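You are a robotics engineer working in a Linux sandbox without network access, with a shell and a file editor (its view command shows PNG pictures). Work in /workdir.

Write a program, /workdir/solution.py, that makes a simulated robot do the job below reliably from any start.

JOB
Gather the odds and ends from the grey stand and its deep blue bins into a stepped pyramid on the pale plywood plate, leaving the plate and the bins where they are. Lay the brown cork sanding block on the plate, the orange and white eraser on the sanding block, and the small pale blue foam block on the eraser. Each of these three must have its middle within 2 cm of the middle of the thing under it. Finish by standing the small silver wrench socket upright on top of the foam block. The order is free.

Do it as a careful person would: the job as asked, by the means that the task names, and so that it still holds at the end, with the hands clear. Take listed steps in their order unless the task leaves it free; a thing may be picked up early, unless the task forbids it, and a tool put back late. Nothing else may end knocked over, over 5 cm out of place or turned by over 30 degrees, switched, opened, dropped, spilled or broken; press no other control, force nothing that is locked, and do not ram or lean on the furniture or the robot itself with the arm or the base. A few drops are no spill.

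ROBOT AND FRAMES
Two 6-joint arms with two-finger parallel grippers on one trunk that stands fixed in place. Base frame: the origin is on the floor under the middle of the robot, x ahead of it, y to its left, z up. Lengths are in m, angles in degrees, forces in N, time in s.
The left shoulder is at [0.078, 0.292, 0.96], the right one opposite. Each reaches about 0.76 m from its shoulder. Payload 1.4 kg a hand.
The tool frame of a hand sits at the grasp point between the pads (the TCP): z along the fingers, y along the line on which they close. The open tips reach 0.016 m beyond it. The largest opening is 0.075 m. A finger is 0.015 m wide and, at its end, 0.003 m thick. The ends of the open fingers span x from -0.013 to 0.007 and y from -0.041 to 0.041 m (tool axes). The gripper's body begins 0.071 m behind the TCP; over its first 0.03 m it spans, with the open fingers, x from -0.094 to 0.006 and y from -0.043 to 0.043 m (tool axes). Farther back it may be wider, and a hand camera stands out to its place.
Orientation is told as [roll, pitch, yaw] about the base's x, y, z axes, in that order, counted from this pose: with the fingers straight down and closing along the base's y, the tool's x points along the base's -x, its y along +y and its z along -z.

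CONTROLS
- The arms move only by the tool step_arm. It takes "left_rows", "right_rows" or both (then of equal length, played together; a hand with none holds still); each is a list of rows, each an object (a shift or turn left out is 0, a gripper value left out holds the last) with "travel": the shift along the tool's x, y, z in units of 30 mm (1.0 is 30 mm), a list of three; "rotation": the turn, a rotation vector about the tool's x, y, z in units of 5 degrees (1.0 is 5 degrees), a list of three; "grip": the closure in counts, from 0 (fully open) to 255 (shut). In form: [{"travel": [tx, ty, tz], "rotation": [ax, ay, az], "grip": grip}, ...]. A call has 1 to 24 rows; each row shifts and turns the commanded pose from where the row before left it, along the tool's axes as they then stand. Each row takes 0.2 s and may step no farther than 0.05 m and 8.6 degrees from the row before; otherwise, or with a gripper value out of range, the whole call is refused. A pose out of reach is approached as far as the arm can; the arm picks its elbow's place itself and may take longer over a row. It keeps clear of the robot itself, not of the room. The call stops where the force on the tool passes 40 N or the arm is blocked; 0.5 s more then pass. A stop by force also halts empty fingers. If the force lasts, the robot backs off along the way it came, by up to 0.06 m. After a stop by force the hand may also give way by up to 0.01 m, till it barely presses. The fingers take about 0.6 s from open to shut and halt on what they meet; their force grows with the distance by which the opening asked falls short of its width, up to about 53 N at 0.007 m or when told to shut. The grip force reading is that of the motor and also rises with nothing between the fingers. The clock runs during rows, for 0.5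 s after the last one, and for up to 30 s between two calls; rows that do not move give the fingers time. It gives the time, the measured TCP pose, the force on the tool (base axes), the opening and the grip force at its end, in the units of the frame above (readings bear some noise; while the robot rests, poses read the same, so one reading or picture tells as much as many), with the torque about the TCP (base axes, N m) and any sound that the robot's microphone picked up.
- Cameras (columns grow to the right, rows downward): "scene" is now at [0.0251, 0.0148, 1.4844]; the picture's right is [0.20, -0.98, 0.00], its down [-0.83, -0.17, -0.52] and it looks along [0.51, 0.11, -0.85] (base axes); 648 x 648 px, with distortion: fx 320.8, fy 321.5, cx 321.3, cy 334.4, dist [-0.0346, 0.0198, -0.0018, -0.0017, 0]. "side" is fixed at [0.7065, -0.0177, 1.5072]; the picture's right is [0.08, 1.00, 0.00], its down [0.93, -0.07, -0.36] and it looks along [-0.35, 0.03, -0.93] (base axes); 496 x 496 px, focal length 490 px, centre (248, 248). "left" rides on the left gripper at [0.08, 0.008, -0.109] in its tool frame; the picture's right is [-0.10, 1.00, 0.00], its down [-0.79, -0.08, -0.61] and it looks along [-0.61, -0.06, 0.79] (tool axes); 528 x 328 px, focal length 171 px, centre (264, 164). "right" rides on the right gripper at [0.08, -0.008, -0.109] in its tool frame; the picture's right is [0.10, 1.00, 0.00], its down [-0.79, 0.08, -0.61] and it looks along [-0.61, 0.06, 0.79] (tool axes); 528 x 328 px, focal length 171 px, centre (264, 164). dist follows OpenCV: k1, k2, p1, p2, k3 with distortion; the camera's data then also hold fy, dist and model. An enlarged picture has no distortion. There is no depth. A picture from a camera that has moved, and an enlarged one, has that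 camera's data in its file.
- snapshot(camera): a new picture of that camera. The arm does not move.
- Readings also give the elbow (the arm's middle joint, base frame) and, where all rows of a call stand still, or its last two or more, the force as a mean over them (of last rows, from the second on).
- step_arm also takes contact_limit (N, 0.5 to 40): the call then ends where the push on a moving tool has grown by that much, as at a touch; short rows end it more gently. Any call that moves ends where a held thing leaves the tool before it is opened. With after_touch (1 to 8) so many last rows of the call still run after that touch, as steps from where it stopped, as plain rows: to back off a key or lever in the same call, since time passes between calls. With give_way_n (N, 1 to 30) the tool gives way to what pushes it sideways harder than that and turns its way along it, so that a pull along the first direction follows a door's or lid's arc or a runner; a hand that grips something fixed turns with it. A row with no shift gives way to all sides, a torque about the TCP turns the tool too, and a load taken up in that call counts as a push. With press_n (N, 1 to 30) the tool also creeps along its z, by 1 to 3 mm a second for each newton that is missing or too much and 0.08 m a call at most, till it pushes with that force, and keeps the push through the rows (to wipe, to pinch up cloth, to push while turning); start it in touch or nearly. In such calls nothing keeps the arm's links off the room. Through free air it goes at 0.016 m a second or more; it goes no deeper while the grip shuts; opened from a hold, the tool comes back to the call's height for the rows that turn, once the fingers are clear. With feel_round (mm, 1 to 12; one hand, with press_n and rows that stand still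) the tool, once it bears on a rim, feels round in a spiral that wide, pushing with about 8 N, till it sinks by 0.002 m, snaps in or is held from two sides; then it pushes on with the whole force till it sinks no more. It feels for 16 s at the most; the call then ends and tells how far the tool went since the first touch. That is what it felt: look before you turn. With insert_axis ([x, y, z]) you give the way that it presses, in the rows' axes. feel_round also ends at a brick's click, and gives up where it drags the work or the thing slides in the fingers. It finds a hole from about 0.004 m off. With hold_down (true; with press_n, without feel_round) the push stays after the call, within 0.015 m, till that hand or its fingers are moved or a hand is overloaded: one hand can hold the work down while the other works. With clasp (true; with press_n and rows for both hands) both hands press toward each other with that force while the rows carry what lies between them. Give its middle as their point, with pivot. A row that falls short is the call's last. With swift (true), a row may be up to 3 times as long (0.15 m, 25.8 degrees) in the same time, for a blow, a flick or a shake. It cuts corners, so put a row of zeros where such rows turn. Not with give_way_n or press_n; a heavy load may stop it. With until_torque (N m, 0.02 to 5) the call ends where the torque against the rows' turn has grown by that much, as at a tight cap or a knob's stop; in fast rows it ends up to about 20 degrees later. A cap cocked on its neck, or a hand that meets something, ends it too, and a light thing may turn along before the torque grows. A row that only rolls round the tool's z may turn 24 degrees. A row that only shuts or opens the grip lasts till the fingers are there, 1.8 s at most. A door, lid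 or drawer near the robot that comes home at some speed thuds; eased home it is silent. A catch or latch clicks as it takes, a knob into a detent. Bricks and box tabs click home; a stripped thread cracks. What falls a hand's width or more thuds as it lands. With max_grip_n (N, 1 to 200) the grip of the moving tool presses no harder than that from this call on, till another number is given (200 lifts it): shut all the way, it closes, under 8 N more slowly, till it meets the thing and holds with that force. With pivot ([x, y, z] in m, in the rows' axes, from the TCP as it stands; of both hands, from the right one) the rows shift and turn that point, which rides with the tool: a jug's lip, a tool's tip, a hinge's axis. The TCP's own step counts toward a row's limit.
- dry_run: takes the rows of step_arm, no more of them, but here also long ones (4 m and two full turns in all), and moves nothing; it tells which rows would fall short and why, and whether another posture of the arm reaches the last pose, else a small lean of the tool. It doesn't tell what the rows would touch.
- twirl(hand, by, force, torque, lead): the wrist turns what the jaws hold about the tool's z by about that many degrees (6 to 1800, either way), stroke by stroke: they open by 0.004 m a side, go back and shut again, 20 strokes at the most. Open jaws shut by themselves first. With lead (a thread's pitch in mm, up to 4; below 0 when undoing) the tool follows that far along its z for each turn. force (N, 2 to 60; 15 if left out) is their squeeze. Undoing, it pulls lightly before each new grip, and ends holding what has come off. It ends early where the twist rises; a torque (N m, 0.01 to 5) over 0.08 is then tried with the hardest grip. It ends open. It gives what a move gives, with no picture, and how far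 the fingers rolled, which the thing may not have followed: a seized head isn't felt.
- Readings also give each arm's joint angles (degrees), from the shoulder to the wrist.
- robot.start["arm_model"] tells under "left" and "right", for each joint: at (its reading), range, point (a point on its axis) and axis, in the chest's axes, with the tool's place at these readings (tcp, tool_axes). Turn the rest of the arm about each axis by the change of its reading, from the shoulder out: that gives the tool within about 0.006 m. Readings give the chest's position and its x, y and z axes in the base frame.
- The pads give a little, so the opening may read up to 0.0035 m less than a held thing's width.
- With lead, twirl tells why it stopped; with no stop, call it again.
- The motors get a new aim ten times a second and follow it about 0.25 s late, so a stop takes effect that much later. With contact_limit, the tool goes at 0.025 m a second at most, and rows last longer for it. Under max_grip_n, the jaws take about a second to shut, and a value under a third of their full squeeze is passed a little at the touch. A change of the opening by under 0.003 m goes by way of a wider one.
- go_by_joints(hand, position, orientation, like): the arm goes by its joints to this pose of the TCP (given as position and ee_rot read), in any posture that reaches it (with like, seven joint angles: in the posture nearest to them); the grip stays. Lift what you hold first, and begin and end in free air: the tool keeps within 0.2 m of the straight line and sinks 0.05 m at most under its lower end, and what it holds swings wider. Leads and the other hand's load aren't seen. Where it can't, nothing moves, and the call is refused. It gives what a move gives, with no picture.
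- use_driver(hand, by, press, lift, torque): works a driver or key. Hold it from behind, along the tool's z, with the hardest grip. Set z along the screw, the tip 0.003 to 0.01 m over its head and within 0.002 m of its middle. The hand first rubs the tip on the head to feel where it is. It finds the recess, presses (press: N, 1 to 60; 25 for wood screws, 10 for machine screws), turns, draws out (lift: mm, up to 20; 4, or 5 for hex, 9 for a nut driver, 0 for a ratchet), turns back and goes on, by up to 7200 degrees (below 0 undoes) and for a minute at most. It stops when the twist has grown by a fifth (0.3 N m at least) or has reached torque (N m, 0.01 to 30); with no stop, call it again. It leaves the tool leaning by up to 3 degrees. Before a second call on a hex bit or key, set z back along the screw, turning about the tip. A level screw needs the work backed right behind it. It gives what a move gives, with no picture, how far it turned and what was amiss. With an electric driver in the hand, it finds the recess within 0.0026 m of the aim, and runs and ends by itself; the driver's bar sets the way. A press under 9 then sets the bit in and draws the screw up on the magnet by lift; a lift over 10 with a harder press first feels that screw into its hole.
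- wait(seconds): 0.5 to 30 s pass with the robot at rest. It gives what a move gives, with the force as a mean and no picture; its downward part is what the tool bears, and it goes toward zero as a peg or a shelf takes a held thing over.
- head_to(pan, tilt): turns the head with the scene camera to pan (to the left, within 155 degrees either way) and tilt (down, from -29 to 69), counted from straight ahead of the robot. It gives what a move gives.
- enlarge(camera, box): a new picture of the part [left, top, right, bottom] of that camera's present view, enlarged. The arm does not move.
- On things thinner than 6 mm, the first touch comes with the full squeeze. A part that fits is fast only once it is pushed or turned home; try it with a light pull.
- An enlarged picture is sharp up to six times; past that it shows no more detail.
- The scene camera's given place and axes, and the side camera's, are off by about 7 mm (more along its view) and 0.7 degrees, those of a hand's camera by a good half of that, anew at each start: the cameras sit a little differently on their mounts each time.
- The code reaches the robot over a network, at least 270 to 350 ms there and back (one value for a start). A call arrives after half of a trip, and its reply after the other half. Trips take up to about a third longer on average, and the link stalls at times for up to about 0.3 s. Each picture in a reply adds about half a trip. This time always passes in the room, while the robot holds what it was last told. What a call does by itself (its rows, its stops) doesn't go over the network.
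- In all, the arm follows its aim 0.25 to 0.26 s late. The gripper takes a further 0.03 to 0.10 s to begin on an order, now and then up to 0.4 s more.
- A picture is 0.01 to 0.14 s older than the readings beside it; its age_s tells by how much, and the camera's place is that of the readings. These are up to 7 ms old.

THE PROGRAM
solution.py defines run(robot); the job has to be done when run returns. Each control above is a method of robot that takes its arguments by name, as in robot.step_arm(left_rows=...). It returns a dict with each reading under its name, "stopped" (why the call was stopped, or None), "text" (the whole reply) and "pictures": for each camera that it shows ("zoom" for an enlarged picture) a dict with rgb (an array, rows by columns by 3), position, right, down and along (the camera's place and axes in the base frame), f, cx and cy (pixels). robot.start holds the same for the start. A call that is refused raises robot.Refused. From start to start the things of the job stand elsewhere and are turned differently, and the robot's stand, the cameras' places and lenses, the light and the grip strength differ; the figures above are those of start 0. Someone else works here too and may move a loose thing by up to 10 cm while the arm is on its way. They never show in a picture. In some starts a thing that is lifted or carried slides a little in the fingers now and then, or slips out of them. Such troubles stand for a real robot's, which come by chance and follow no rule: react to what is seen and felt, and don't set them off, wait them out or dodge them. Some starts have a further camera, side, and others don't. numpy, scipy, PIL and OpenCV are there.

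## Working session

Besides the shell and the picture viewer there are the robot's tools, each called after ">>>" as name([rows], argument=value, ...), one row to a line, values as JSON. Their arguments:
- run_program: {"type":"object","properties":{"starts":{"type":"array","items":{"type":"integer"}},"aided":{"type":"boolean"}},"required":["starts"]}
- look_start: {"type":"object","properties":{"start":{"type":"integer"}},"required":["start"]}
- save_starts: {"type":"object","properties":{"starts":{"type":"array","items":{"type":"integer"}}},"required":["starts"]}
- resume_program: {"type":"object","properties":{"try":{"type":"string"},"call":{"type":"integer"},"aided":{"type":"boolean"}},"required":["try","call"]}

Start 0 reads:
t: 0.0
left_position: [0.3636, 0.1555, 0.8888]
left_ee_rot: [0.3, -0.3, -0.1]
left_contact_force: [-0.3, -0.1, -0.6]
left_wrist_torque: [-0.02, -0.02, -0.01]
left_grip_width: 0.0751
left_finger_force: 0.0
left_joint angles: [22.7, 25.4, 0.0, 94.3, 60.2, 90.4, 22.6]
left_elbow: [0.1854, 0.2466, 1.1985]
right_position: [0.4284, -0.2431, 0.8608]
right_ee_rot: [0.3, 0.7, 0.0]
right_contact_force: [-0.8, -0.4, -0.4]
right_wrist_torque: [0.0, 0.0, -0.01]
right_grip_width: 0.0751
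right_finger_force: 0.1
right_joint angles: [7.7, 36.5, 0.0, 83.7, 60.4, 89.6, 7.7]
right_elbow: [0.2346, -0.2743, 1.1713]
chest position: [-0.0002, 0.0001, 0.96]
chest axes: [[1.0, -0.0004, 0.0], [0.0004, 1.0, 0.0], [0.0, 0.0, 1.0]]
head pan, tilt: [11.7, 58.4]
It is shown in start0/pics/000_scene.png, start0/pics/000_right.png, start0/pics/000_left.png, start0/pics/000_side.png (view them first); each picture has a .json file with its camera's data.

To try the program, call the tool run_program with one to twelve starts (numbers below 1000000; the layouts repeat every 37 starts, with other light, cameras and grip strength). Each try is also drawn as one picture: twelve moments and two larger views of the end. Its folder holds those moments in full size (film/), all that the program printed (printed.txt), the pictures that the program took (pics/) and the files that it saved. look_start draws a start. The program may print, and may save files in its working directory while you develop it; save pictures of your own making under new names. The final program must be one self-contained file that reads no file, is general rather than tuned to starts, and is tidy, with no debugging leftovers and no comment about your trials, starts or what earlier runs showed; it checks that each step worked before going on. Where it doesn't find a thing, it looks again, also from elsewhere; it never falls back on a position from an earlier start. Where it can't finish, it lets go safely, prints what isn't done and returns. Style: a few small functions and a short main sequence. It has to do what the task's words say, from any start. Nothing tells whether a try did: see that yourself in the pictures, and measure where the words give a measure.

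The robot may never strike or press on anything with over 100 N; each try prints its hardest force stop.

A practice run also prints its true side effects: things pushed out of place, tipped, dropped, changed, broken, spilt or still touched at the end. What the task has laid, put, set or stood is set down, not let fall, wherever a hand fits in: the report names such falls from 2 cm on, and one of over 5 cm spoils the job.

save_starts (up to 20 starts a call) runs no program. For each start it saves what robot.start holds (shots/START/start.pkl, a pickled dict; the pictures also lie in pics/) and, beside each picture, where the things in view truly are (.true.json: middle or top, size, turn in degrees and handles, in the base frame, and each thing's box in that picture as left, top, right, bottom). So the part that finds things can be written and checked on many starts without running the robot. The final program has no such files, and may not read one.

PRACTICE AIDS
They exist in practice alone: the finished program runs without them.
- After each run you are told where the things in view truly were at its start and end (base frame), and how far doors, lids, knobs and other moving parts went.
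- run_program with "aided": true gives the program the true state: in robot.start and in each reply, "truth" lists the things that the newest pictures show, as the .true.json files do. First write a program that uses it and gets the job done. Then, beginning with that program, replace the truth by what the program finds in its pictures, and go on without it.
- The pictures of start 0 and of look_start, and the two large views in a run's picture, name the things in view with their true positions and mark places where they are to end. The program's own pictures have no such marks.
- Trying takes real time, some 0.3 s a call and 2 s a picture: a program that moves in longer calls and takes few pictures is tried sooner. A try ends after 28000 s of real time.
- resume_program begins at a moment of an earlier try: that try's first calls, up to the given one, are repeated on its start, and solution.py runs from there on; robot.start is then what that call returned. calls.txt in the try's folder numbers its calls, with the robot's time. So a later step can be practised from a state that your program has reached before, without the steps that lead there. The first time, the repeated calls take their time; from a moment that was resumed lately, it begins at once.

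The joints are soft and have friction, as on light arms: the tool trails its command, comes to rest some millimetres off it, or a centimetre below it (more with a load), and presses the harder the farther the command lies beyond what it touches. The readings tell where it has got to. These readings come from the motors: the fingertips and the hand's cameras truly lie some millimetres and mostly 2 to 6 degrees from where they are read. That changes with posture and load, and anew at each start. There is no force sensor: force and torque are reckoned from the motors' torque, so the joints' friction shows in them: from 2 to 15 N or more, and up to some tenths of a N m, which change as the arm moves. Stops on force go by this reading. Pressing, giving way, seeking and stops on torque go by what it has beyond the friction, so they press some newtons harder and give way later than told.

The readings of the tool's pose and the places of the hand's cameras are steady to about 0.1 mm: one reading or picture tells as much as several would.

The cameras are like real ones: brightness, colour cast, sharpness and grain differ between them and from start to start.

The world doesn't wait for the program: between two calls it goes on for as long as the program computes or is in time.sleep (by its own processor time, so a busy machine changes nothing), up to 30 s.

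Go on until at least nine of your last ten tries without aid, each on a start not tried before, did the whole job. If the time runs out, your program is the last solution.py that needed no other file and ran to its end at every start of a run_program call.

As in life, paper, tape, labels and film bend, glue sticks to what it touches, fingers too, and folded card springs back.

```bash
cd /workdir; ls -laR . | head -50; cat start0/pics/*.json; nproc; free -g; python3 -c "import cv2, scipy, numpy, PIL, sys; print(cv2.__version__, scipy.__version__, numpy.__version__, PIL.__version__, sys.version)"; pip list 2>/dev/null
```

```text
.:
total 16
drwxr-xr-x  4 agent agent 4096 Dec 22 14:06 .
drwxr-xr-x 22 root  root  4096 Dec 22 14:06 ..
drwxr-xr-x  2 agent agent 4096 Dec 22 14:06 pics
drwxr-xr-x  3 agent agent 4096 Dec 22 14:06 start0

./pics:
total 8
drwxr-xr-x 2 agent agent 4096 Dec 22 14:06 .
drwxr-xr-x 4 agent agent 4096 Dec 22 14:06 ..

./start0:
total 12
drwxr-xr-x 3 agent agent 4096 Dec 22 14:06 .
drwxr-xr-x 4 agent agent 4096 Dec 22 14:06 ..
drwxr-xr-x 2 agent agent 4096 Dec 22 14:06 pics

./start0/pics:
total 1284
drwxr-xr-x 2 agent agent   4096 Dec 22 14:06 .
drwxr-xr-x 3 agent agent   4096 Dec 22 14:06 ..
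-rw-r--r-- 1 agent agent    194 Jan  1  1970 000_left.json
-rw-r--r-- 1 agent agent 230753 Jan  1  1970 000_left.png
-rw-r--r-- 1 agent agent    198 Jan  1  1970 000_right.json
-rw-r--r-- 1 agent agent 214001 Jan  1  1970 000_right.png
-rw-r--r-- 1 agent agent    277 Jan  1  1970 000_scene.json
-rw-r--r-- 1 agent agent 506292 Jan  1  1970 000_scene.png
-rw-r--r-- 1 agent agent    196 Jan  1  1970 000_side.json
-rw-r--r-- 1 agent agent 330709 Jan  1  1970 000_side.png
{"position": [0.2828, 0.1637, 0.998], "right": [0.1003, 0.995, 0.006], "down": [0.7846, -0.0827, 0.6145], "along": [0.6119, -0.057, -0.789], "f": 170.8, "cx": 264.0, "cy": 164.0, "age_s": 0.021}{"position": [0.3485, -0.2505, 0.9711], "right": [-0.097, 0.9952, 0.0068], "down": [0.7953, 0.0734, 0.6018], "along": [0.5984, 0.0637, -0.7987], "f": 170.8, "cx": 264.0, "cy": 164.0, "age_s": 0.021}{"position": [0.0251, 0.0148, 1.4844], "right": [0.2027, -0.9792, 0.0], "down": [-0.8343, -0.1727, -0.5236], "along": [0.5127, 0.1061, -0.852], "f": 320.8, "cx": 321.3, "cy": 334.4, "fy": 321.5, "dist": [-0.0346, 0.0198, -0.0018, -0.0017, 0], "model": "radial", "age_s": 0.044}{"position": [0.7065, -0.0177, 1.5072], "right": [0.0777, 0.997, 0.0], "down": [0.932, -0.0726, -0.3552], "along": [-0.3541, 0.0276, -0.9348], "f": 490.2, "cx": 248.0, "cy": 248.0, "age_s": 0.092}2
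               total        used        free      shared  buff/cache   available
Mem:               3           0           3           0           0           3
Swap:              0           0           0
4.12.0 1.16.1 2.3.5 12.3.0 3.13.15 (main, Aug  5 2026, 12:25:43) [GCC 15.3.0]
```

View /workdir/start0/pics/000_scene.png

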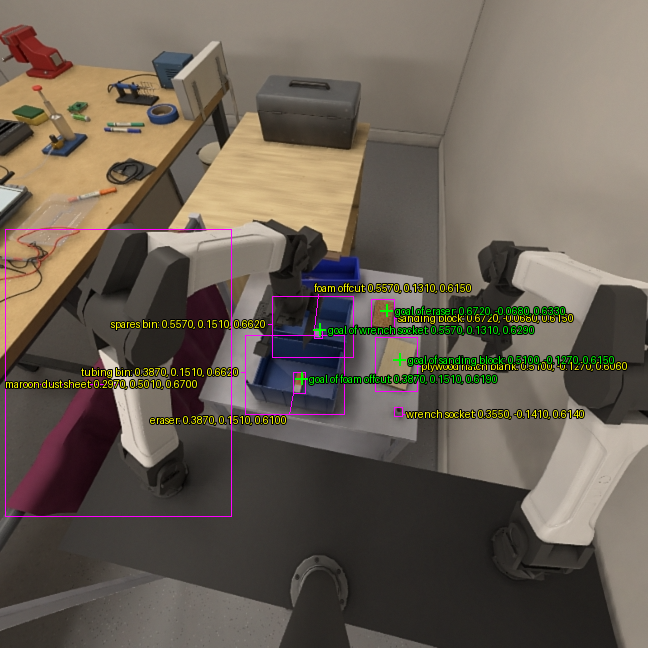

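View /workdir/start0/pics/000_right.png

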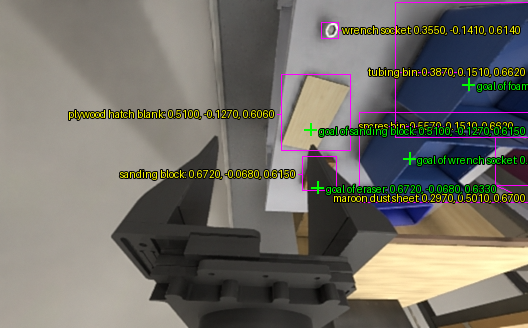

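View /workdir/start0/pics/000_left.png

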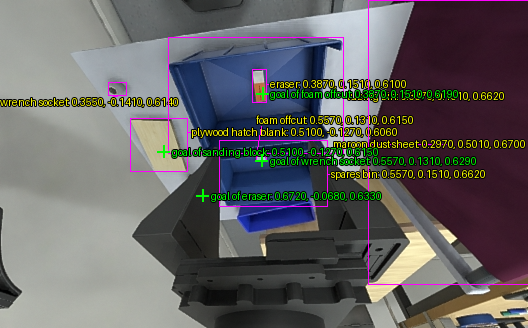

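View /workdir/start0/pics/000_side.png

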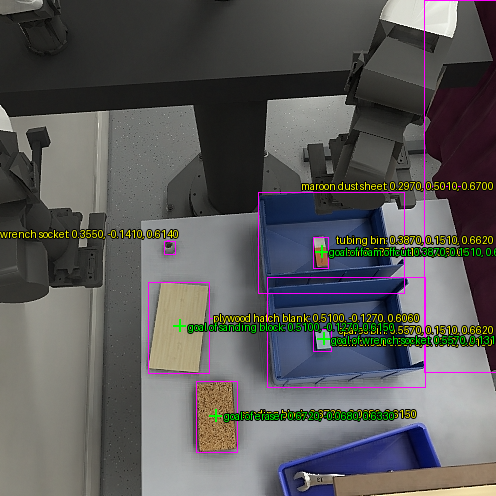

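>>> save_starts(starts=[0,1,2,3,4,5,6,7,8,9,10,11,12,13,14,15,16,17,18,19])

```text
shots/0: start.pkl, pics/000_scene.true.json, pics/000_right.true.json, pics/000_left.true.json, pics/000_side.true.json
shots/1: start.pkl, pics/000_scene.true.json, pics/000_right.true.json, pics/000_left.true.json, pics/000_side.true.json
shots/2: start.pkl, pics/000_scene.true.json, pics/000_right.true.json, pics/000_left.true.json, pics/000_side.true.json
shots/3: start.pkl, pics/000_scene.true.json, pics/000_right.true.json, pics/000_left.true.json, pics/000_side.true.json
shots/4: start.pkl, pics/000_scene.true.json, pics/000_right.true.json, pics/000_left.true.json, pics/000_side.true.json
shots/5: start.pkl, pics/000_scene.true.json, pics/000_right.true.json, pics/000_left.true.json, pics/000_side.true.json
shots/6: start.pkl, pics/000_scene.true.json, pics/000_right.true.json, pics/000_left.true.json, pics/000_side.true.json
shots/7: start.pkl, pics/000_scene.true.json, pics/000_right.true.json, pics/000_left.true.json, pics/000_side.true.json
shots/8: start.pkl, pics/000_scene.true.json, pics/000_right.true.json, pics/000_left.true.json, pics/000_side.true.json
shots/9: start.pkl, pics/000_scene.true.json, pics/000_right.true.json, pics/000_left.true.json, pics/000_side.true.json
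shots/10: start.pkl, pics/000_scene.true.json, pics/000_right.true.json, pics/000_left.true.json, pics/000_side.true.json
shots/11: start.pkl, pics/000_scene.true.json, pics/000_right.true.json, pics/000_left.true.json, pics/000_side.true.json
shots/12: start.pkl, pics/000_scene.true.json, pics/000_right.true.json, pics/000_left.true.json, pics/000_side.true.json
shots/13: start.pkl, pics/000_scene.true.json, pics/000_right.true.json, pics/000_left.true.json, pics/000_side.true.json
shots/14: start.pkl, pics/000_scene.true.json, pics/000_right.true.json, pics/000_left.true.json, pics/000_side.true.json
shots/15: start.pkl, pics/000_scene.true.json, pics/000_right.true.json, pics/000_left.true.json, pics/000_side.true.json
shots/16: start.pkl, pics/000_scene.true.json, pics/000_right.true.json, pics/000_left.true.json, pics/000_side.true.json
shots/17: start.pkl, pics/000_scene.true.json, pics/000_right.true.json, pics/000_left.true.json, pics/000_side.true.json
shots/18: start.pkl, pics/000_scene.true.json, pics/000_right.true.json, pics/000_left.true.json, pics/000_side.true.json
shots/19: start.pkl, pics/000_scene.true.json, pics/000_right.true.json, pics/000_left.true.json, pics/000_side.true.json
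```

```bash
cd /workdir; ls -R shots/0 shots/1; cat shots/0/pics/000_scene.true.json; echo; python3 -c "
import pickle, numpy as np
d=pickle.load(open('shots/0/start.pkl','rb'))
for k,v in d.items():
    if k=='pictures':
        for c,p in v.items():
            print(c,{kk:(vv.shape if hasattr(vv,'shape') else vv) for kk,vv in p.items()})
    else: print(k,repr(v))
"
```

```text
shots/0:
pics
start.pkl

shots/0/pics:
000_left.json
000_left.png
000_left.true.json
000_right.json
000_right.png
000_right.true.json
000_scene.json
000_scene.png
000_scene.true.json
000_side.json
000_side.png
000_side.true.json

shots/1:
pics
start.pkl

shots/1/pics:
000_left.json
000_left.png
000_left.true.json
000_right.json
000_right.png
000_right.true.json
000_scene.json
000_scene.png
000_scene.true.json
000_side.json
000_side.png
000_side.true.json
{"time_s": 0.0, "things": [{"name": "sanding block", "centre": [0.672, -0.068, 0.615], "size": [0.11, 0.062, 0.03], "yaw": 180.0, "tilt": 0, "foot_top_z": [0.6, 0.63], "box": [371, 299, 394, 333]}, {"name": "plywood hatch blank", "centre": [0.51, -0.127, 0.606], "size": [0.16, 0.09, 0.012], "yaw": -9.0, "tilt": 0, "foot_top_z": [0.6, 0.612], "box": [375, 337, 417, 391]}, {"name": "eraser", "centre": [0.387, 0.151, 0.61], "size": [0.062, 0.022, 0.012], "yaw": 180.0, "tilt": 0, "foot_top_z": [0.604, 0.616], "box": [293, 372, 305, 393]}, {"name": "foam offcut", "centre": [0.557, 0.131, 0.615], "size": [0.035, 0.025, 0.022], "yaw": 180.0, "tilt": 0, "foot_top_z": [0.604, 0.626], "box": [314, 329, 322, 338]}, {"name": "wrench socket", "centre": [0.355, -0.141, 0.614], "size": [0.019, 0.018, 0.028], "yaw": -18.0, "tilt": 0, "foot_top_z": [0.6, 0.628], "box": [394, 407, 402, 416]}, {"name": "tubing bin", "centre": [0.387, 0.151, 0.662], "size": [0.15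, 0.235, 0.125], "yaw": 180.0, "tilt": 0, "foot_top_z": [0.6, 0.725], "handles": [[0.387, 0.265, 0.665]], "box": [245, 335, 344, 414]}, {"name": "spares bin", "centre": [0.557, 0.151, 0.662], "size": [0.15, 0.235, 0.125], "yaw": 180.0, "tilt": 0, "foot_top_z": [0.6, 0.725], "handles": [[0.557, 0.265, 0.665]], "box": [272, 296, 353, 357]}, {"name": "maroon dust sheet", "centre": [0.297, 0.501, 0.67], "corners": [[-0.043, 0.47, 0.518], [0.627, 0.472, 0.632], [0.624, 0.533, 0.657], [-0.033, 0.515, 0.88]], "top_z": 0.918, "own_corners": [[0.621, 0.532, 0.372], [-0.008, 0.516, 0.382], [-0.042, 0.474, 0.484], [0.616, 0.474, 0.492]], "lies_open": 0.07, "box": [5, 229, 231, 516]}]}
stopped None
text 't: 0.0\nleft_position: [0.3636, 0.1555, 0.8888]\nleft_ee_rot: [0.3, -0.3, -0.1]\nleft_contact_force: [-0.3, -0.1, -0.6]\nleft_wrist_torque: [-0.02, -0.02, -0.01]\nleft_grip_width: 0.0751\nleft_finger_force: 0.0\nleft_joint angles: [22.7, 25.4, 0.0, 94.3, 60.2, 90.4, 22.6]\nleft_elbow: [0.1854, 0.2466, 1.1985]\nright_position: [0.4284, -0.2431, 0.8608]\nright_ee_rot: [0.3, 0.7, 0.0]\nright_contact_force: [-0.8, -0.4, -0.4]\nright_wrist_torque: [0.0, 0.0, -0.01]\nright_grip_width: 0.0751\nright_finger_force: 0.1\nright_joint angles: [7.7, 36.5, 0.0, 83.7, 60.4, 89.6, 7.7]\nright_elbow: [0.2346, -0.2743, 1.1713]\nchest position: [-0.0002, 0.0001, 0.96]\nchest axes: [[1.0, -0.0004, 0.0], [0.0004, 1.0, 0.0], [0.0, 0.0, 1.0]]\nhead pan, tilt: [11.7, 58.4]'
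t 0.0
left_position [0.3636, 0.1555, 0.8888]
left_ee_rot [0.3, -0.3, -0.1]
left_contact_force [-0.3, -0.1, -0.6]
left_wrist_torque [-0.02, -0.02, -0.01]
left_grip_width 0.0751
left_finger_force 0.0
left_joint angles [22.7, 25.4, 0.0, 94.3, 60.2, 90.4, 22.6]
left_elbow [0.1854, 0.2466, 1.1985]
right_position [0.4284, -0.2431, 0.8608]
right_ee_rot [0.3, 0.7, 0.0]
right_contact_force [-0.8, -0.4, -0.4]
right_wrist_torque [0.0, 0.0, -0.01]
right_grip_width 0.0751
right_finger_force 0.1
right_joint angles [7.7, 36.5, 0.0, 83.7, 60.4, 89.6, 7.7]
right_elbow [0.2346, -0.2743, 1.1713]
chest position [-0.0002, 0.0001, 0.96]
chest axes [[1.0, -0.0004, 0.0], [0.0004, 1.0, 0.0], [0.0, 0.0, 1.0]]
head pan, tilt [11.7, 58.4]
scene {'position': (3,), 'right': (3,), 'down': (3,), 'along': (3,), 'f': 320.8, 'cx': 321.3, 'cy': 334.4, 'fy': 321.5, 'dist': (5,), 'model': 'radial', 'age_s': 0.044, 'rgb': (648, 648, 3)}
right {'position': (3,), 'right': (3,), 'down': (3,), 'along': (3,), 'f': 170.8, 'cx': 264.0, 'cy': 164.0, 'age_s': 0.021, 'rgb': (328, 528, 3)}
left {'position': (3,), 'right': (3,), 'down': (3,), 'along': (3,), 'f': 170.8, 'cx': 264.0, 'cy': 164.0, 'age_s': 0.021, 'rgb': (328, 528, 3)}
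side {'position': (3,), 'right': (3,), 'down': (3,), 'along': (3,), 'f': 490.2, 'cx': 248.0, 'cy': 248.0, 'age_s': 0.092, 'rgb': (496, 496, 3)}
arm_model {'left': {'at': [22.73, 25.37, 0.0, 94.31, 60.16, 90.39, 22.61], 'range': [[-148.0, 173.0], [-88.0, 118.0], [0.0, 0.0], [2.0, 175.0], [-88.0, 88.0], [2.0, 178.0], [-118.0, 118.0]], 'point': [[0.06, 0.3, -0.0409], [0.0784, 0.2922, 0.0], [0.0784, 0.2922, 0.0], [0.1828, 0.2485, 0.2385], [0.4065, 0.1548, 0.1693], [0.4431, 0.1395, 0.0954], [0.4069, 0.1549, 0.06]], 'axis': [[0.0, 0.0, -1.0], [0.3864, 0.9223, 0.0], [0.0, 0.0, 0.0], [0.3864, 0.9223, 0.0], [0.3864, 0.9223, 0.0], [0.9223, -0.3864, 0.0027], [-0.0051, -0.0053, 1.0]], 'slides': [False, False, False, False, False, False, False], 'tcp': [0.3635, 0.1557, -0.0712], 'tool_axes': [[-1.0, 0.002, -0.0051], [0.002, 1.0, 0.0053], [0.0051, 0.0053, -1.0]]}, 'right': {'at': [7.74, 36.52, 0.0, 83.72, 60.39, 89.6, 7.73], 'range': [[-148.0, 173.0], [-88.0, 118.0], [0.0, 0.0], [2.0, 175.0], [-88.0, 88.0], [2.0, 178.0], [-118.0, 118.0]], 'point': [[0.06, -0.3, -0.0409], [0.0798, -0.2973, 0.0], [0.0798, -0.2973, 0.0], [0.2355, -0.2761, 0.2122], [0.4752, -0.2435, 0.1406], [0.5135, -0.2384, 0.0662], [0.474, -0.2435, 0.0313]], 'axis': [[0.0, 0.0, 1.0], [-0.1347, 0.9909, 0.0], [0.0, 0.0, 0.0], [-0.1347, 0.9909, 0.0], [-0.1347, 0.9909, 0.0], [-0.9908, -0.1347, 0.011], [-0.0118, 0.0054, -0.9999]], 'slides': [False, False, False, False, False, False, False], 'tcp': [0.4284, -0.2428, -0.0992], 'tool_axes': [[-0.9999, -0.0002, 0.0118], [-0.0002, 1.0, 0.0054], [-0.0118, 0.0054, -0.9999]]}}
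```

```bash
cd /workdir; cat > tools.py <<'E'
import pickle, json, numpy as np, cv2, glob, os
def load(s): return pickle.load(open(f'/workdir/shots/{s}/start.pkl','rb'))
def truth(s):
    out={}
    for f in glob.glob(f'/workdir/shots/{s}/pics/*.true.json'):
        for t in json.load(open(f))['things']: out[t['name']]=t
    return out
def sheet(ims,cols,name,size=None):
    if size: ims=[cv2.resize(i,size,interpolation=cv2.INTER_AREA if i.shape[1]>size[0] else cv2.INTER_CUBIC) for i in ims]
    h=max(i.shape[0] for i in ims); w=max(i.shape[1] for i in ims)
    rows=(len(ims)+cols-1)//cols
    S=np.zeros((rows*h,cols*w,3),np.uint8)
    for k,i in enumerate(ims):
        S[k//cols*h:k//cols*h+i.shape[0],k%cols*w:k%cols*w+i.shape[1]]=i
    cv2.imwrite(name,S[...,::-1])
E
python3 -c "
from tools import *
for s in range(20):
    d=load(s); T=truth(s)
    print(s,list(d['pictures']),d['left_position'],d['right_position'],d['head pan, tilt'],d['chest position'],d['chest axes'][0])
    for n,t in T.items():
        if 'size' in t: print('    ',n,t['centre'],t['size'],t['yaw'],t['tilt'],t['foot_top_z'])
        else: print('    ',n,t.get('centre'))
"
```

```text
0 ['scene', 'right', 'left', 'side'] [0.3636, 0.1555, 0.8888] [0.4284, -0.2431, 0.8608] [11.7, 58.4] [-0.0002, 0.0001, 0.96] [1.0, -0.0004, 0.0]
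     sanding block [0.672, -0.068, 0.615] [0.11, 0.062, 0.03] 180.0 0 [0.6, 0.63]
     plywood hatch blank [0.51, -0.127, 0.606] [0.16, 0.09, 0.012] -9.0 0 [0.6, 0.612]
     eraser [0.387, 0.151, 0.61] [0.062, 0.022, 0.012] 180.0 0 [0.604, 0.616]
     foam offcut [0.557, 0.131, 0.615] [0.035, 0.025, 0.022] 180.0 0 [0.604, 0.626]
     wrench socket [0.355, -0.141, 0.614] [0.019, 0.018, 0.028] -18.0 0 [0.6, 0.628]
     tubing bin [0.387, 0.151, 0.662] [0.15, 0.235, 0.125] 180.0 0 [0.6, 0.725]
     spares bin [0.557, 0.151, 0.662] [0.15, 0.235, 0.125] 180.0 0 [0.6, 0.725]
     maroon dust sheet [0.297, 0.501, 0.67]
1 ['scene', 'right', 'left', 'side'] [0.4287, 0.2655, 0.8634] [0.3649, -0.1511, 0.8953] [5.1, 62.6] [0.0, -0.0001, 0.9599] [1.0, -0.0004, 0.0]
     sanding block [0.639, -0.024, 0.615] [0.11, 0.062, 0.03] 180.0 0 [0.6, 0.63]
     plywood hatch blank [0.49, -0.001, 0.606] [0.16, 0.09, 0.012] -93.0 0 [0.6, 0.612]
     eraser [0.437, 0.227, 0.61] [0.062, 0.022, 0.012] 180.0 0 [0.604, 0.616]
     foam offcut [0.607, 0.207, 0.615] [0.035, 0.025, 0.022] 180.0 0 [0.604, 0.626]
     wrench socket [0.585, -0.169, 0.614] [0.019, 0.018, 0.028] 32.0 0 [0.6, 0.628]
     tubing bin [0.437, 0.227, 0.662] [0.15, 0.235, 0.125] 180.0 0 [0.6, 0.725]
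     spares bin [0.607, 0.227, 0.662] [0.15, 0.235, 0.125] 180.0 0 [0.6, 0.725]
     maroon dust sheet [0.347, 0.501, 0.67]
2 ['scene', 'right', 'left', 'side'] [0.403, 0.1605, 0.8108] [0.4257, -0.1776, 0.8476] [-4.3, 61.5] [0.0, -0.0001, 0.96] [1.0, -0.0004, 0.0]
     sanding block [0.672, -0.116, 0.615] [0.11, 0.062, 0.03] 180.0 0 [0.6, 0.63]
     plywood hatch blank [0.491, -0.07, 0.606] [0.16, 0.09, 0.012] 180.0 0 [0.6, 0.612]
     eraser [0.417, 0.15, 0.61] [0.062, 0.022, 0.012] 180.0 0 [0.604, 0.616]
     foam offcut [0.587, 0.13, 0.615] [0.035, 0.025, 0.022] 180.0 0 [0.604, 0.626]
     wrench socket [0.473, -0.144, 0.614] [0.019, 0.018, 0.028] 142.0 0 [0.6, 0.628]
     tubing bin [0.417, 0.15, 0.662] [0.15, 0.235, 0.125] 180.0 0 [0.6, 0.725]
     spares bin [0.587, 0.15, 0.662] [0.15, 0.235, 0.125] 180.0 0 [0.6, 0.725]
     maroon dust sheet [0.296, 0.452, 0.67]
3 ['scene', 'right', 'left', 'side'] [0.3904, 0.3036, 0.8698] [0.3815, -0.1021, 0.8187] [10.1, 61.7] [0.0, -0.0, 0.9599] [1.0, -0.0004, 0.0]
     sanding block [0.618, 0.018, 0.615] [0.11, 0.062, 0.03] 180.0 0 [0.6, 0.63]
     plywood hatch blank [0.358, 0.033, 0.606] [0.16, 0.09, 0.012] -146.0 0 [0.6, 0.612]
     eraser [0.387, 0.264, 0.61] [0.062, 0.022, 0.012] 180.0 0 [0.604, 0.616]
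     foam offcut [0.557, 0.244, 0.615] [0.035, 0.025, 0.022] 180.0 0 [0.604, 0.626]
     wrench socket [0.443, -0.125, 0.614] [0.019, 0.018, 0.028] -128.0 0 [0.6, 0.628]
     tubing bin [0.387, 0.264, 0.662] [0.15, 0.235, 0.125] 180.0 0 [0.6, 0.725]
     spares bin [0.557, 0.264, 0.662] [0.15, 0.235, 0.125] 180.0 0 [0.6, 0.725]
     maroon dust sheet [0.297, 0.501, 0.67]
4 ['scene', 'right', 'left', 'side'] [0.3774, 0.2685, 0.8465] [0.3765, -0.1181, 0.903] [-7.9, 64.2] [0.0002, -0.0001, 0.9601] [1.0, -0.0004, 0.0]
     sanding block [0.696, 0.052, 0.615] [0.11, 0.062, 0.03] 180.0 0 [0.6, 0.63]
     plywood hatch blank [0.496, -0.086, 0.606] [0.16, 0.09, 0.012] 108.0 0 [0.6, 0.612]
     eraser [0.337, 0.254, 0.61] [0.062, 0.022, 0.012] 180.0 0 [0.604, 0.616]
     foam offcut [0.507, 0.234, 0.615] [0.035, 0.025, 0.022] 180.0 0 [0.604, 0.626]
     wrench socket [0.382, -0.022, 0.614] [0.019, 0.018, 0.028] 92.0 0 [0.6, 0.628]
     tubing bin [0.337, 0.254, 0.662] [0.15, 0.235, 0.125] 180.0 0 [0.6, 0.725]
     spares bin [0.507, 0.254, 0.662] [0.15, 0.235, 0.125] 180.0 0 [0.6, 0.725]
     maroon dust sheet [0.247, 0.501, 0.67]
     blue parts bin [0.736, 0.259, 0.637] [0.105, 0.24, 0.075] -169.0 0 [0.6, 0.675]
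     spanner [0.738, 0.244, 0.608] [0.174, 0.03, 0.009] -92.0 1 [0.602, 0.613]
5 ['scene', 'right', 'left', 'side'] [0.4478, 0.235, 0.8343] [0.4151, -0.1388, 0.85] [3.3, 51.9] [-0.0001, -0.0001, 0.9602] [1.0, -0.0004, 0.0]
     sanding block [0.615, 0.025, 0.615] [0.11, 0.062, 0.03] 180.0 0 [0.6, 0.63]
     plywood hatch blank [0.435, 0.021, 0.606] [0.16, 0.09, 0.012] -94.0 0 [0.6, 0.612]
     eraser [0.387, 0.256, 0.61] [0.062, 0.022, 0.012] 180.0 0 [0.604, 0.616]
     foam offcut [0.557, 0.236, 0.615] [0.035, 0.025, 0.022] 180.0 0 [0.604, 0.626]
     wrench socket [0.448, -0.108, 0.614] [0.019, 0.018, 0.028] -88.0 0 [0.6, 0.628]
     tubing bin [0.387, 0.256, 0.662] [0.15, 0.235, 0.125] 180.0 0 [0.6, 0.725]
     spares bin [0.557, 0.256, 0.662] [0.15, 0.235, 0.125] 180.0 0 [0.6, 0.725]
     maroon dust sheet [0.297, 0.501, 0.67]
     blue parts bin [0.786, 0.261, 0.637] [0.105, 0.24, 0.075] -169.0 0 [0.6, 0.675]
     spanner [0.788, 0.246, 0.608] [0.174, 0.03, 0.009] -92.0 1 [0.602, 0.613]
6 ['scene', 'right', 'left', 'side'] [0.406, 0.1553, 0.849] [0.3546, -0.1746, 0.8886] [1.4, 57.8] [-0.0001, 0.0001, 0.9599] [1.0, -0.0004, 0.0]
     sanding block [0.557, -0.113, 0.615] [0.11, 0.062, 0.03] 180.0 0 [0.6, 0.63]
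     plywood hatch blank [0.352, -0.027, 0.606] [0.16, 0.09, 0.012] 164.0 0 [0.6, 0.612]
     eraser [0.387, 0.211, 0.61] [0.062, 0.022, 0.012] 180.0 0 [0.604, 0.616]
     foam offcut [0.557, 0.191, 0.615] [0.035, 0.025, 0.022] 180.0 0 [0.604, 0.626]
     wrench socket [0.411, -0.176, 0.614] [0.019, 0.018, 0.028] -128.0 0 [0.6, 0.628]
     tubing bin [0.387, 0.211, 0.662] [0.15, 0.235, 0.125] 180.0 0 [0.6, 0.725]
     spares bin [0.557, 0.211, 0.662] [0.15, 0.235, 0.125] 180.0 0 [0.6, 0.725]
     maroon dust sheet [0.296, 0.452, 0.67]
     blue parts bin [0.786, 0.216, 0.637] [0.105, 0.24, 0.075] -169.0 0 [0.6, 0.675]
7 ['scene', 'right', 'left', 'side'] [0.2691, -0.0508, 0.9102] [0.2829, -0.3989, 0.8912] [-31.8, 51.6] [0.0001, -0.0, 0.96] [1.0, 0.0, 0.0]
     sanding block [0.506, -0.472, 0.615] [0.11, 0.062, 0.03] 135.0 0 [0.6, 0.63]
     plywood hatch blank [0.375, -0.268, 0.606] [0.16, 0.09, 0.012] 121.0 0 [0.6, 0.612]
     eraser [0.489, -0.058, 0.61] [0.062, 0.022, 0.012] 135.0 0 [0.604, 0.616]
     foam offcut [0.595, -0.192, 0.615] [0.035, 0.025, 0.022] 135.0 0 [0.604, 0.626]
     wrench socket [0.309, -0.322, 0.614] [0.019, 0.018, 0.028] -137.0 0 [0.6, 0.628]
     tubing bin [0.489, -0.058, 0.662] [0.15, 0.235, 0.125] 135.0 0 [0.6, 0.725]
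     spares bin [0.61, -0.178, 0.662] [0.15, 0.235, 0.125] 135.0 0 [0.6, 0.725]
8 ['scene', 'right', 'left', 'side'] [0.4512, 0.2776, 0.8281] [0.3861, -0.0773, 0.8341] [23.2, 68.8] [-0.0, 0.0001, 0.9602] [1.0, 0.0, 0.0]
     sanding block [0.648, -0.02, 0.615] [0.11, 0.062, 0.03] -180.0 0 [0.6, 0.63]
     plywood hatch blank [0.476, 0.058, 0.606] [0.16, 0.09, 0.012] -174.0 0 [0.6, 0.612]
     eraser [0.387, 0.258, 0.61] [0.062, 0.022, 0.012] -180.0 0 [0.604, 0.616]
     foam offcut [0.557, 0.238, 0.615] [0.035, 0.025, 0.022] -180.0 0 [0.604, 0.626]
     wrench socket [0.521, -0.058, 0.614] [0.019, 0.018, 0.028] -128.0 0 [0.6, 0.628]
     tubing bin [0.387, 0.258, 0.662] [0.15, 0.235, 0.125] -180.0 0 [0.6, 0.725]
     spares bin [0.557, 0.258, 0.662] [0.15, 0.235, 0.125] -180.0 0 [0.6, 0.725]
     maroon dust sheet [0.296, 0.501, 0.67]
     blue parts bin [0.786, 0.263, 0.637] [0.105, 0.24, 0.075] -169.0 0 [0.6, 0.675]
     spanner [0.788, 0.248, 0.608] [0.174, 0.03, 0.009] -92.0 1 [0.602, 0.613]
9 ['scene', 'right', 'left', 'side'] [0.3503, 0.3228, 0.8837] [0.325, -0.0703, 0.8911] [19.7, 66.6] [-0.0, 0.0001, 0.96] [1.0, -0.0004, 0.0]
     sanding block [0.687, 0.093, 0.615] [0.11, 0.062, 0.03] 180.0 0 [0.6, 0.63]
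     plywood hatch blank [0.388, 0.068, 0.606] [0.16, 0.09, 0.012] 106.0 0 [0.6, 0.612]
     eraser [0.437, 0.305, 0.61] [0.062, 0.022, 0.012] 180.0 0 [0.604, 0.616]
     foam offcut [0.607, 0.285, 0.615] [0.035, 0.025, 0.022] 180.0 0 [0.604, 0.626]
     wrench socket [0.534, 0.009, 0.614] [0.019, 0.018, 0.028] -35.0 0 [0.6, 0.628]
     tubing bin [0.437, 0.305, 0.662] [0.15, 0.235, 0.125] 180.0 0 [0.6, 0.725]
     maroon dust sheet [0.347, 0.501, 0.67]
     spares bin [0.607, 0.305, 0.662] [0.15, 0.235, 0.125] 180.0 0 [0.6, 0.725]
10 ['scene', 'right', 'left', 'side'] [0.3658, 0.3044, 0.8484] [0.3301, -0.0498, 0.909] [23.1, 68.8] [-0.0, -0.0001, 0.9601] [1.0, -0.0004, 0.0]
     sanding block [0.609, 0.027, 0.615] [0.11, 0.062, 0.03] 180.0 0 [0.6, 0.63]
     plywood hatch blank [0.458, 0.102, 0.606] [0.16, 0.09, 0.012] -109.0 0 [0.6, 0.612]
     eraser [0.437, 0.327, 0.61] [0.062, 0.022, 0.012] 180.0 0 [0.604, 0.616]
     foam offcut [0.607, 0.307, 0.615] [0.035, 0.025, 0.022] 180.0 0 [0.604, 0.626]
     wrench socket [0.5, -0.08, 0.614] [0.019, 0.018, 0.028] 92.0 0 [0.6, 0.628]
     tubing bin [0.437, 0.327, 0.662] [0.15, 0.235, 0.125] 180.0 0 [0.6, 0.725]
     maroon dust sheet [0.347, 0.501, 0.67]
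     spares bin [0.607, 0.327, 0.662] [0.15, 0.235, 0.125] 180.0 0 [0.6, 0.725]
11 ['scene', 'right', 'left', 'side'] [0.37, 0.144, 0.8167] [0.3654, -0.1486, 0.9035] [6.6, 68.8] [0.0001, -0.0002, 0.9599] [1.0, -0.0004, 0.0]
     sanding block [0.674, -0.02, 0.615] [0.11, 0.062, 0.03] 180.0 0 [0.6, 0.63]
     plywood hatch blank [0.471, -0.115, 0.606] [0.16, 0.09, 0.012] -86.0 0 [0.6, 0.612]
     eraser [0.437, 0.152, 0.61] [0.062, 0.022, 0.012] 180.0 0 [0.604, 0.616]
     foam offcut [0.607, 0.132, 0.615] [0.035, 0.025, 0.022] 180.0 0 [0.604, 0.626]
     wrench socket [0.394, -0.185, 0.614] [0.019, 0.018, 0.028] -35.0 0 [0.6, 0.628]
     tubing bin [0.437, 0.152, 0.662] [0.15, 0.235, 0.125] 180.0 0 [0.6, 0.725]
     spares bin [0.607, 0.152, 0.662] [0.15, 0.235, 0.125] 180.0 0 [0.6, 0.725]
     maroon dust sheet [0.347, 0.501, 0.67]
12 ['scene', 'right', 'left', 'side'] [0.416, 0.2778, 0.8358] [0.3234, -0.079, 0.8928] [1.5, 59.3] [0.0, 0.0, 0.96] [1.0, -0.0004, 0.0]
     sanding block [0.648, 0.032, 0.615] [0.11, 0.062, 0.03] 180.0 0 [0.6, 0.63]
     plywood hatch blank [0.526, -0.059, 0.606] [0.16, 0.09, 0.012] -89.0 0 [0.6, 0.612]
     eraser [0.387, 0.245, 0.61] [0.062, 0.022, 0.012] 180.0 0 [0.604, 0.616]
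     foam offcut [0.557, 0.225, 0.615] [0.035, 0.025, 0.022] 180.0 0 [0.604, 0.626]
     wrench socket [0.33, -0.039, 0.614] [0.019, 0.018, 0.028] 6.0 0 [0.6, 0.628]
     tubing bin [0.387, 0.245, 0.662] [0.15, 0.235, 0.125] 180.0 0 [0.6, 0.725]
     spares bin [0.557, 0.245, 0.662] [0.15, 0.235, 0.125] 180.0 0 [0.6, 0.725]
     maroon dust sheet [0.297, 0.501, 0.67]
     blue parts bin [0.786, 0.25, 0.637] [0.105, 0.24, 0.075] -169.0 0 [0.6, 0.675]
     spanner [0.788, 0.235, 0.608] [0.174, 0.03, 0.009] -92.0 1 [0.602, 0.613]
13 ['scene', 'right', 'left', 'side'] [0.3144, 0.2403, 0.9036] [0.3816, -0.0952, 0.8463] [-3.0, 53.7] [-0.0, 0.0001, 0.9598] [1.0, -0.0004, 0.0]
     sanding block [0.561, -0.043, 0.615] [0.11, 0.062, 0.03] 180.0 0 [0.6, 0.63]
     plywood hatch blank [0.49, 0.05, 0.606] [0.16, 0.09, 0.012] -177.0 0 [0.6, 0.612]
     eraser [0.387, 0.236, 0.61] [0.062, 0.022, 0.012] 180.0 0 [0.604, 0.616]
     foam offcut [0.557, 0.216, 0.615] [0.035, 0.025, 0.022] 180.0 0 [0.604, 0.626]
     wrench socket [0.33, -0.06, 0.614] [0.019, 0.018, 0.028] -170.0 0 [0.6, 0.628]
     tubing bin [0.387, 0.236, 0.662] [0.15, 0.235, 0.125] 180.0 0 [0.6, 0.725]
     maroon dust sheet [0.297, 0.501, 0.67]
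     spares bin [0.557, 0.236, 0.662] [0.15, 0.235, 0.125] 180.0 0 [0.6, 0.725]
14 ['scene', 'right', 'left', 'side'] [0.3566, 0.1712, 0.876] [0.377, -0.1181, 0.8844] [14.9, 64.1] [0.0001, 0.0, 0.9599] [1.0, -0.0004, 0.0]
     sanding block [0.672, -0.074, 0.615] [0.11, 0.062, 0.03] 180.0 0 [0.6, 0.63]
     plywood hatch blank [0.383, -0.071, 0.606] [0.16, 0.09, 0.012] -5.0 0 [0.6, 0.612]
     eraser [0.337, 0.266, 0.61] [0.062, 0.022, 0.012] 180.0 0 [0.604, 0.616]
     foam offcut [0.507, 0.246, 0.615] [0.035, 0.025, 0.022] 180.0 0 [0.604, 0.626]
     wrench socket [0.518, -0.1, 0.614] [0.019, 0.018, 0.028] -80.0 0 [0.6, 0.628]
     tubing bin [0.337, 0.266, 0.662] [0.15, 0.235, 0.125] 180.0 0 [0.6, 0.725]
     spares bin [0.507, 0.266, 0.662] [0.15, 0.235, 0.125] 180.0 0 [0.6, 0.725]
     maroon dust sheet [0.247, 0.501, 0.67]
15 ['scene', 'right', 'left', 'side'] [0.3646, 0.1527, 0.8482] [0.3387, -0.2024, 0.8513] [17.2, 68.8] [-0.0, 0.0, 0.96] [1.0, -0.0004, 0.0]
     sanding block [0.572, -0.16, 0.615] [0.11, 0.062, 0.03] 180.0 0 [0.6, 0.63]
     plywood hatch blank [0.395, -0.042, 0.606] [0.16, 0.09, 0.012] 169.0 0 [0.6, 0.612]
     eraser [0.355, 0.15, 0.61] [0.062, 0.022, 0.012] 180.0 0 [0.604, 0.616]
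     foam offcut [0.525, 0.13, 0.615] [0.035, 0.025, 0.022] 180.0 0 [0.604, 0.626]
     wrench socket [0.4, -0.197, 0.614] [0.019, 0.018, 0.028] -118.0 0 [0.6, 0.628]
     tubing bin [0.355, 0.15, 0.662] [0.15, 0.235, 0.125] 180.0 0 [0.6, 0.725]
     spares bin [0.525, 0.15, 0.662] [0.15, 0.235, 0.125] 180.0 0 [0.6, 0.725]
     maroon dust sheet [0.296, 0.452, 0.67]
     blue parts bin [0.755, 0.155, 0.637] [0.105, 0.24, 0.075] -169.0 0 [0.6, 0.675]
16 ['scene', 'right', 'left', 'side'] [0.4364, 0.3135, 0.8466] [0.329, -0.0508, 0.8383] [23.6, 66.5] [-0.0001, 0.0001, 0.9602] [1.0, -0.0004, 0.0]
     sanding block [0.563, 0.036, 0.615] [0.11, 0.062, 0.03] 180.0 0 [0.6, 0.63]
     plywood hatch blank [0.309, 0.064, 0.606] [0.16, 0.09, 0.012] 32.0 0 [0.6, 0.612]
     eraser [0.337, 0.275, 0.61] [0.062, 0.022, 0.012] 180.0 0 [0.604, 0.616]
     foam offcut [0.507, 0.255, 0.615] [0.035, 0.025, 0.022] 180.0 0 [0.604, 0.626]
     wrench socket [0.416, -0.045, 0.614] [0.019, 0.018, 0.028] 86.0 0 [0.6, 0.628]
     spares bin [0.507, 0.275, 0.662] [0.15, 0.235, 0.125] 180.0 0 [0.6, 0.725]
     tubing bin [0.337, 0.275, 0.662] [0.15, 0.235, 0.125] 180.0 0 [0.6, 0.725]
     maroon dust sheet [0.247, 0.501, 0.67]
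     blue parts bin [0.736, 0.28, 0.637] [0.105, 0.24, 0.075] -169.0 0 [0.6, 0.675]
     spanner [0.738, 0.265, 0.608] [0.174, 0.03, 0.009] -92.0 1 [0.602, 0.613]
17 ['scene', 'right', 'left', 'side'] [0.3437, 0.1905, 0.907] [0.3703, -0.1402, 0.8245] [14.0, 53.2] [0.0001, 0.0001, 0.9598] [1.0, -0.0004, 0.0]
     sanding block [0.698, 0.001, 0.615] [0.11, 0.062, 0.03] 180.0 0 [0.6, 0.63]
     plywood hatch blank [0.509, -0.016, 0.606] [0.16, 0.09, 0.012] -82.0 0 [0.6, 0.612]
     eraser [0.4, 0.2, 0.61] [0.062, 0.022, 0.012] 180.0 0 [0.604, 0.616]
     foam offcut [0.57, 0.18, 0.615] [0.035, 0.025, 0.022] 180.0 0 [0.604, 0.626]
     wrench socket [0.607, -0.099, 0.614] [0.019, 0.018, 0.028] -103.0 0 [0.6, 0.628]
     tubing bin [0.4, 0.2, 0.662] [0.15, 0.235, 0.125] 180.0 0 [0.6, 0.725]
     spares bin [0.57, 0.2, 0.662] [0.15, 0.235, 0.125] 180.0 0 [0.6, 0.725]
     maroon dust sheet [0.347, 0.501, 0.67]
18 ['scene', 'right', 'left', 'side'] [0.3649, 0.1518, 0.9077] [0.3737, -0.1294, 0.8691] [10.1, 68.8] [0.0001, -0.0001, 0.9599] [1.0, -0.0004, 0.0]
     sanding block [0.672, -0.076, 0.615] [0.11, 0.062, 0.03] 180.0 0 [0.6, 0.63]
     plywood hatch blank [0.311, -0.061, 0.606] [0.16, 0.09, 0.012] -42.0 0 [0.6, 0.612]
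     eraser [0.337, 0.169, 0.61] [0.062, 0.022, 0.012] 180.0 0 [0.604, 0.616]
     foam offcut [0.507, 0.149, 0.615] [0.035, 0.025, 0.022] 180.0 0 [0.604, 0.626]
     wrench socket [0.506, -0.124, 0.614] [0.019, 0.018, 0.028] 9.0 0 [0.6, 0.628]
     tubing bin [0.337, 0.169, 0.662] [0.15, 0.235, 0.125] 180.0 0 [0.6, 0.725]
     spares bin [0.507, 0.169, 0.662] [0.15, 0.235, 0.125] 180.0 0 [0.6, 0.725]
     maroon dust sheet [0.247, 0.501, 0.67]
19 ['scene', 'right', 'left', 'side'] [0.4431, 0.306, 0.8446] [0.3868, -0.077, 0.8461] [11.6, 68.8] [-0.0, -0.0002, 0.9601] [1.0, -0.0004, 0.0]
     sanding block [0.687, -0.048, 0.615] [0.11, 0.062, 0.03] 180.0 0 [0.6, 0.63]
     plywood hatch blank [0.504, -0.012, 0.606] [0.16, 0.09, 0.012] -136.0 0 [0.6, 0.612]
     eraser [0.387, 0.284, 0.61] [0.062, 0.022, 0.012] 180.0 0 [0.604, 0.616]
     foam offcut [0.557, 0.264, 0.615] [0.035, 0.025, 0.022] 180.0 0 [0.604, 0.626]
     wrench socket [0.427, -0.126, 0.614] [0.019, 0.018, 0.028] 167.0 0 [0.6, 0.628]
     tubing bin [0.387, 0.284, 0.662] [0.15, 0.235, 0.125] 180.0 0 [0.6, 0.725]
     spares bin [0.557, 0.284, 0.662] [0.15, 0.235, 0.125] 180.0 0 [0.6, 0.725]
     maroon dust sheet [0.297, 0.501, 0.67]
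     blue parts bin [0.786, 0.289, 0.637] [0.105, 0.24, 0.075] -169.0 0 [0.6, 0.675]
     spanner [0.788, 0.274, 0.608] [0.174, 0.03, 0.009] -92.0 1 [0.602, 0.613]
```

>>> save_starts(starts=[20,21,22,23,24,25,26,27,28,29,30,31,32,33,34,35,36,37,44,74])

```text
shots/20: start.pkl, pics/000_scene.true.json, pics/000_right.true.json, pics/000_left.true.json, pics/000_side.true.json
shots/21: start.pkl, pics/000_scene.true.json, pics/000_right.true.json, pics/000_left.true.json, pics/000_side.true.json
shots/22: start.pkl, pics/000_scene.true.json, pics/000_right.true.json, pics/000_left.true.json, pics/000_side.true.json
shots/23: start.pkl, pics/000_scene.true.json, pics/000_right.true.json, pics/000_left.true.json, pics/000_side.true.json
shots/24: start.pkl, pics/000_scene.true.json, pics/000_right.true.json, pics/000_left.true.json, pics/000_side.true.json
shots/25: start.pkl, pics/000_scene.true.json, pics/000_right.true.json, pics/000_left.true.json, pics/000_side.true.json
shots/26: start.pkl, pics/000_scene.true.json, pics/000_right.true.json, pics/000_left.true.json, pics/000_side.true.json
shots/27: start.pkl, pics/000_scene.true.json, pics/000_right.true.json, pics/000_left.true.json, pics/000_side.true.json
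shots/28: start.pkl, pics/000_scene.true.json, pics/000_right.true.json, pics/000_left.true.json, pics/000_side.true.json
shots/29: start.pkl, pics/000_scene.true.json, pics/000_right.true.json, pics/000_left.true.json, pics/000_side.true.json
shots/30: start.pkl, pics/000_scene.true.json, pics/000_right.true.json, pics/000_left.true.json, pics/000_side.true.json
shots/31: start.pkl, pics/000_scene.true.json, pics/000_right.true.json, pics/000_left.true.json, pics/000_side.true.json
shots/32: start.pkl, pics/000_scene.true.json, pics/000_right.true.json, pics/000_left.true.json, pics/000_side.true.json
shots/33: start.pkl, pics/000_scene.true.json, pics/000_right.true.json, pics/000_left.true.json, pics/000_side.true.json
shots/34: start.pkl, pics/000_scene.true.json, pics/000_right.true.json, pics/000_left.true.json, pics/000_side.true.json
shots/35: start.pkl, pics/000_scene.true.json, pics/000_right.true.json, pics/000_left.true.json, pics/000_side.true.json
shots/36: start.pkl, pics/000_scene.true.json, pics/000_right.true.json, pics/000_left.true.json, pics/000_side.true.json
shots/37: start.pkl, pics/000_scene.true.json, pics/000_right.true.json, pics/000_left.true.json, pics/000_side.true.json
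shots/44: start.pkl, pics/000_scene.true.json, pics/000_right.true.json, pics/000_left.true.json, pics/000_side.true.json
shots/74: start.pkl, pics/000_scene.true.json, pics/000_right.true.json, pics/000_left.true.json, pics/000_side.true.json
```

```bash
cd /workdir; python3 -c "
from tools import *
sheet([load(s)['pictures']['scene']['rgb'] for s in range(9)],3,'pics/a.png',(560,560))
"
```

```text
(no output)
```

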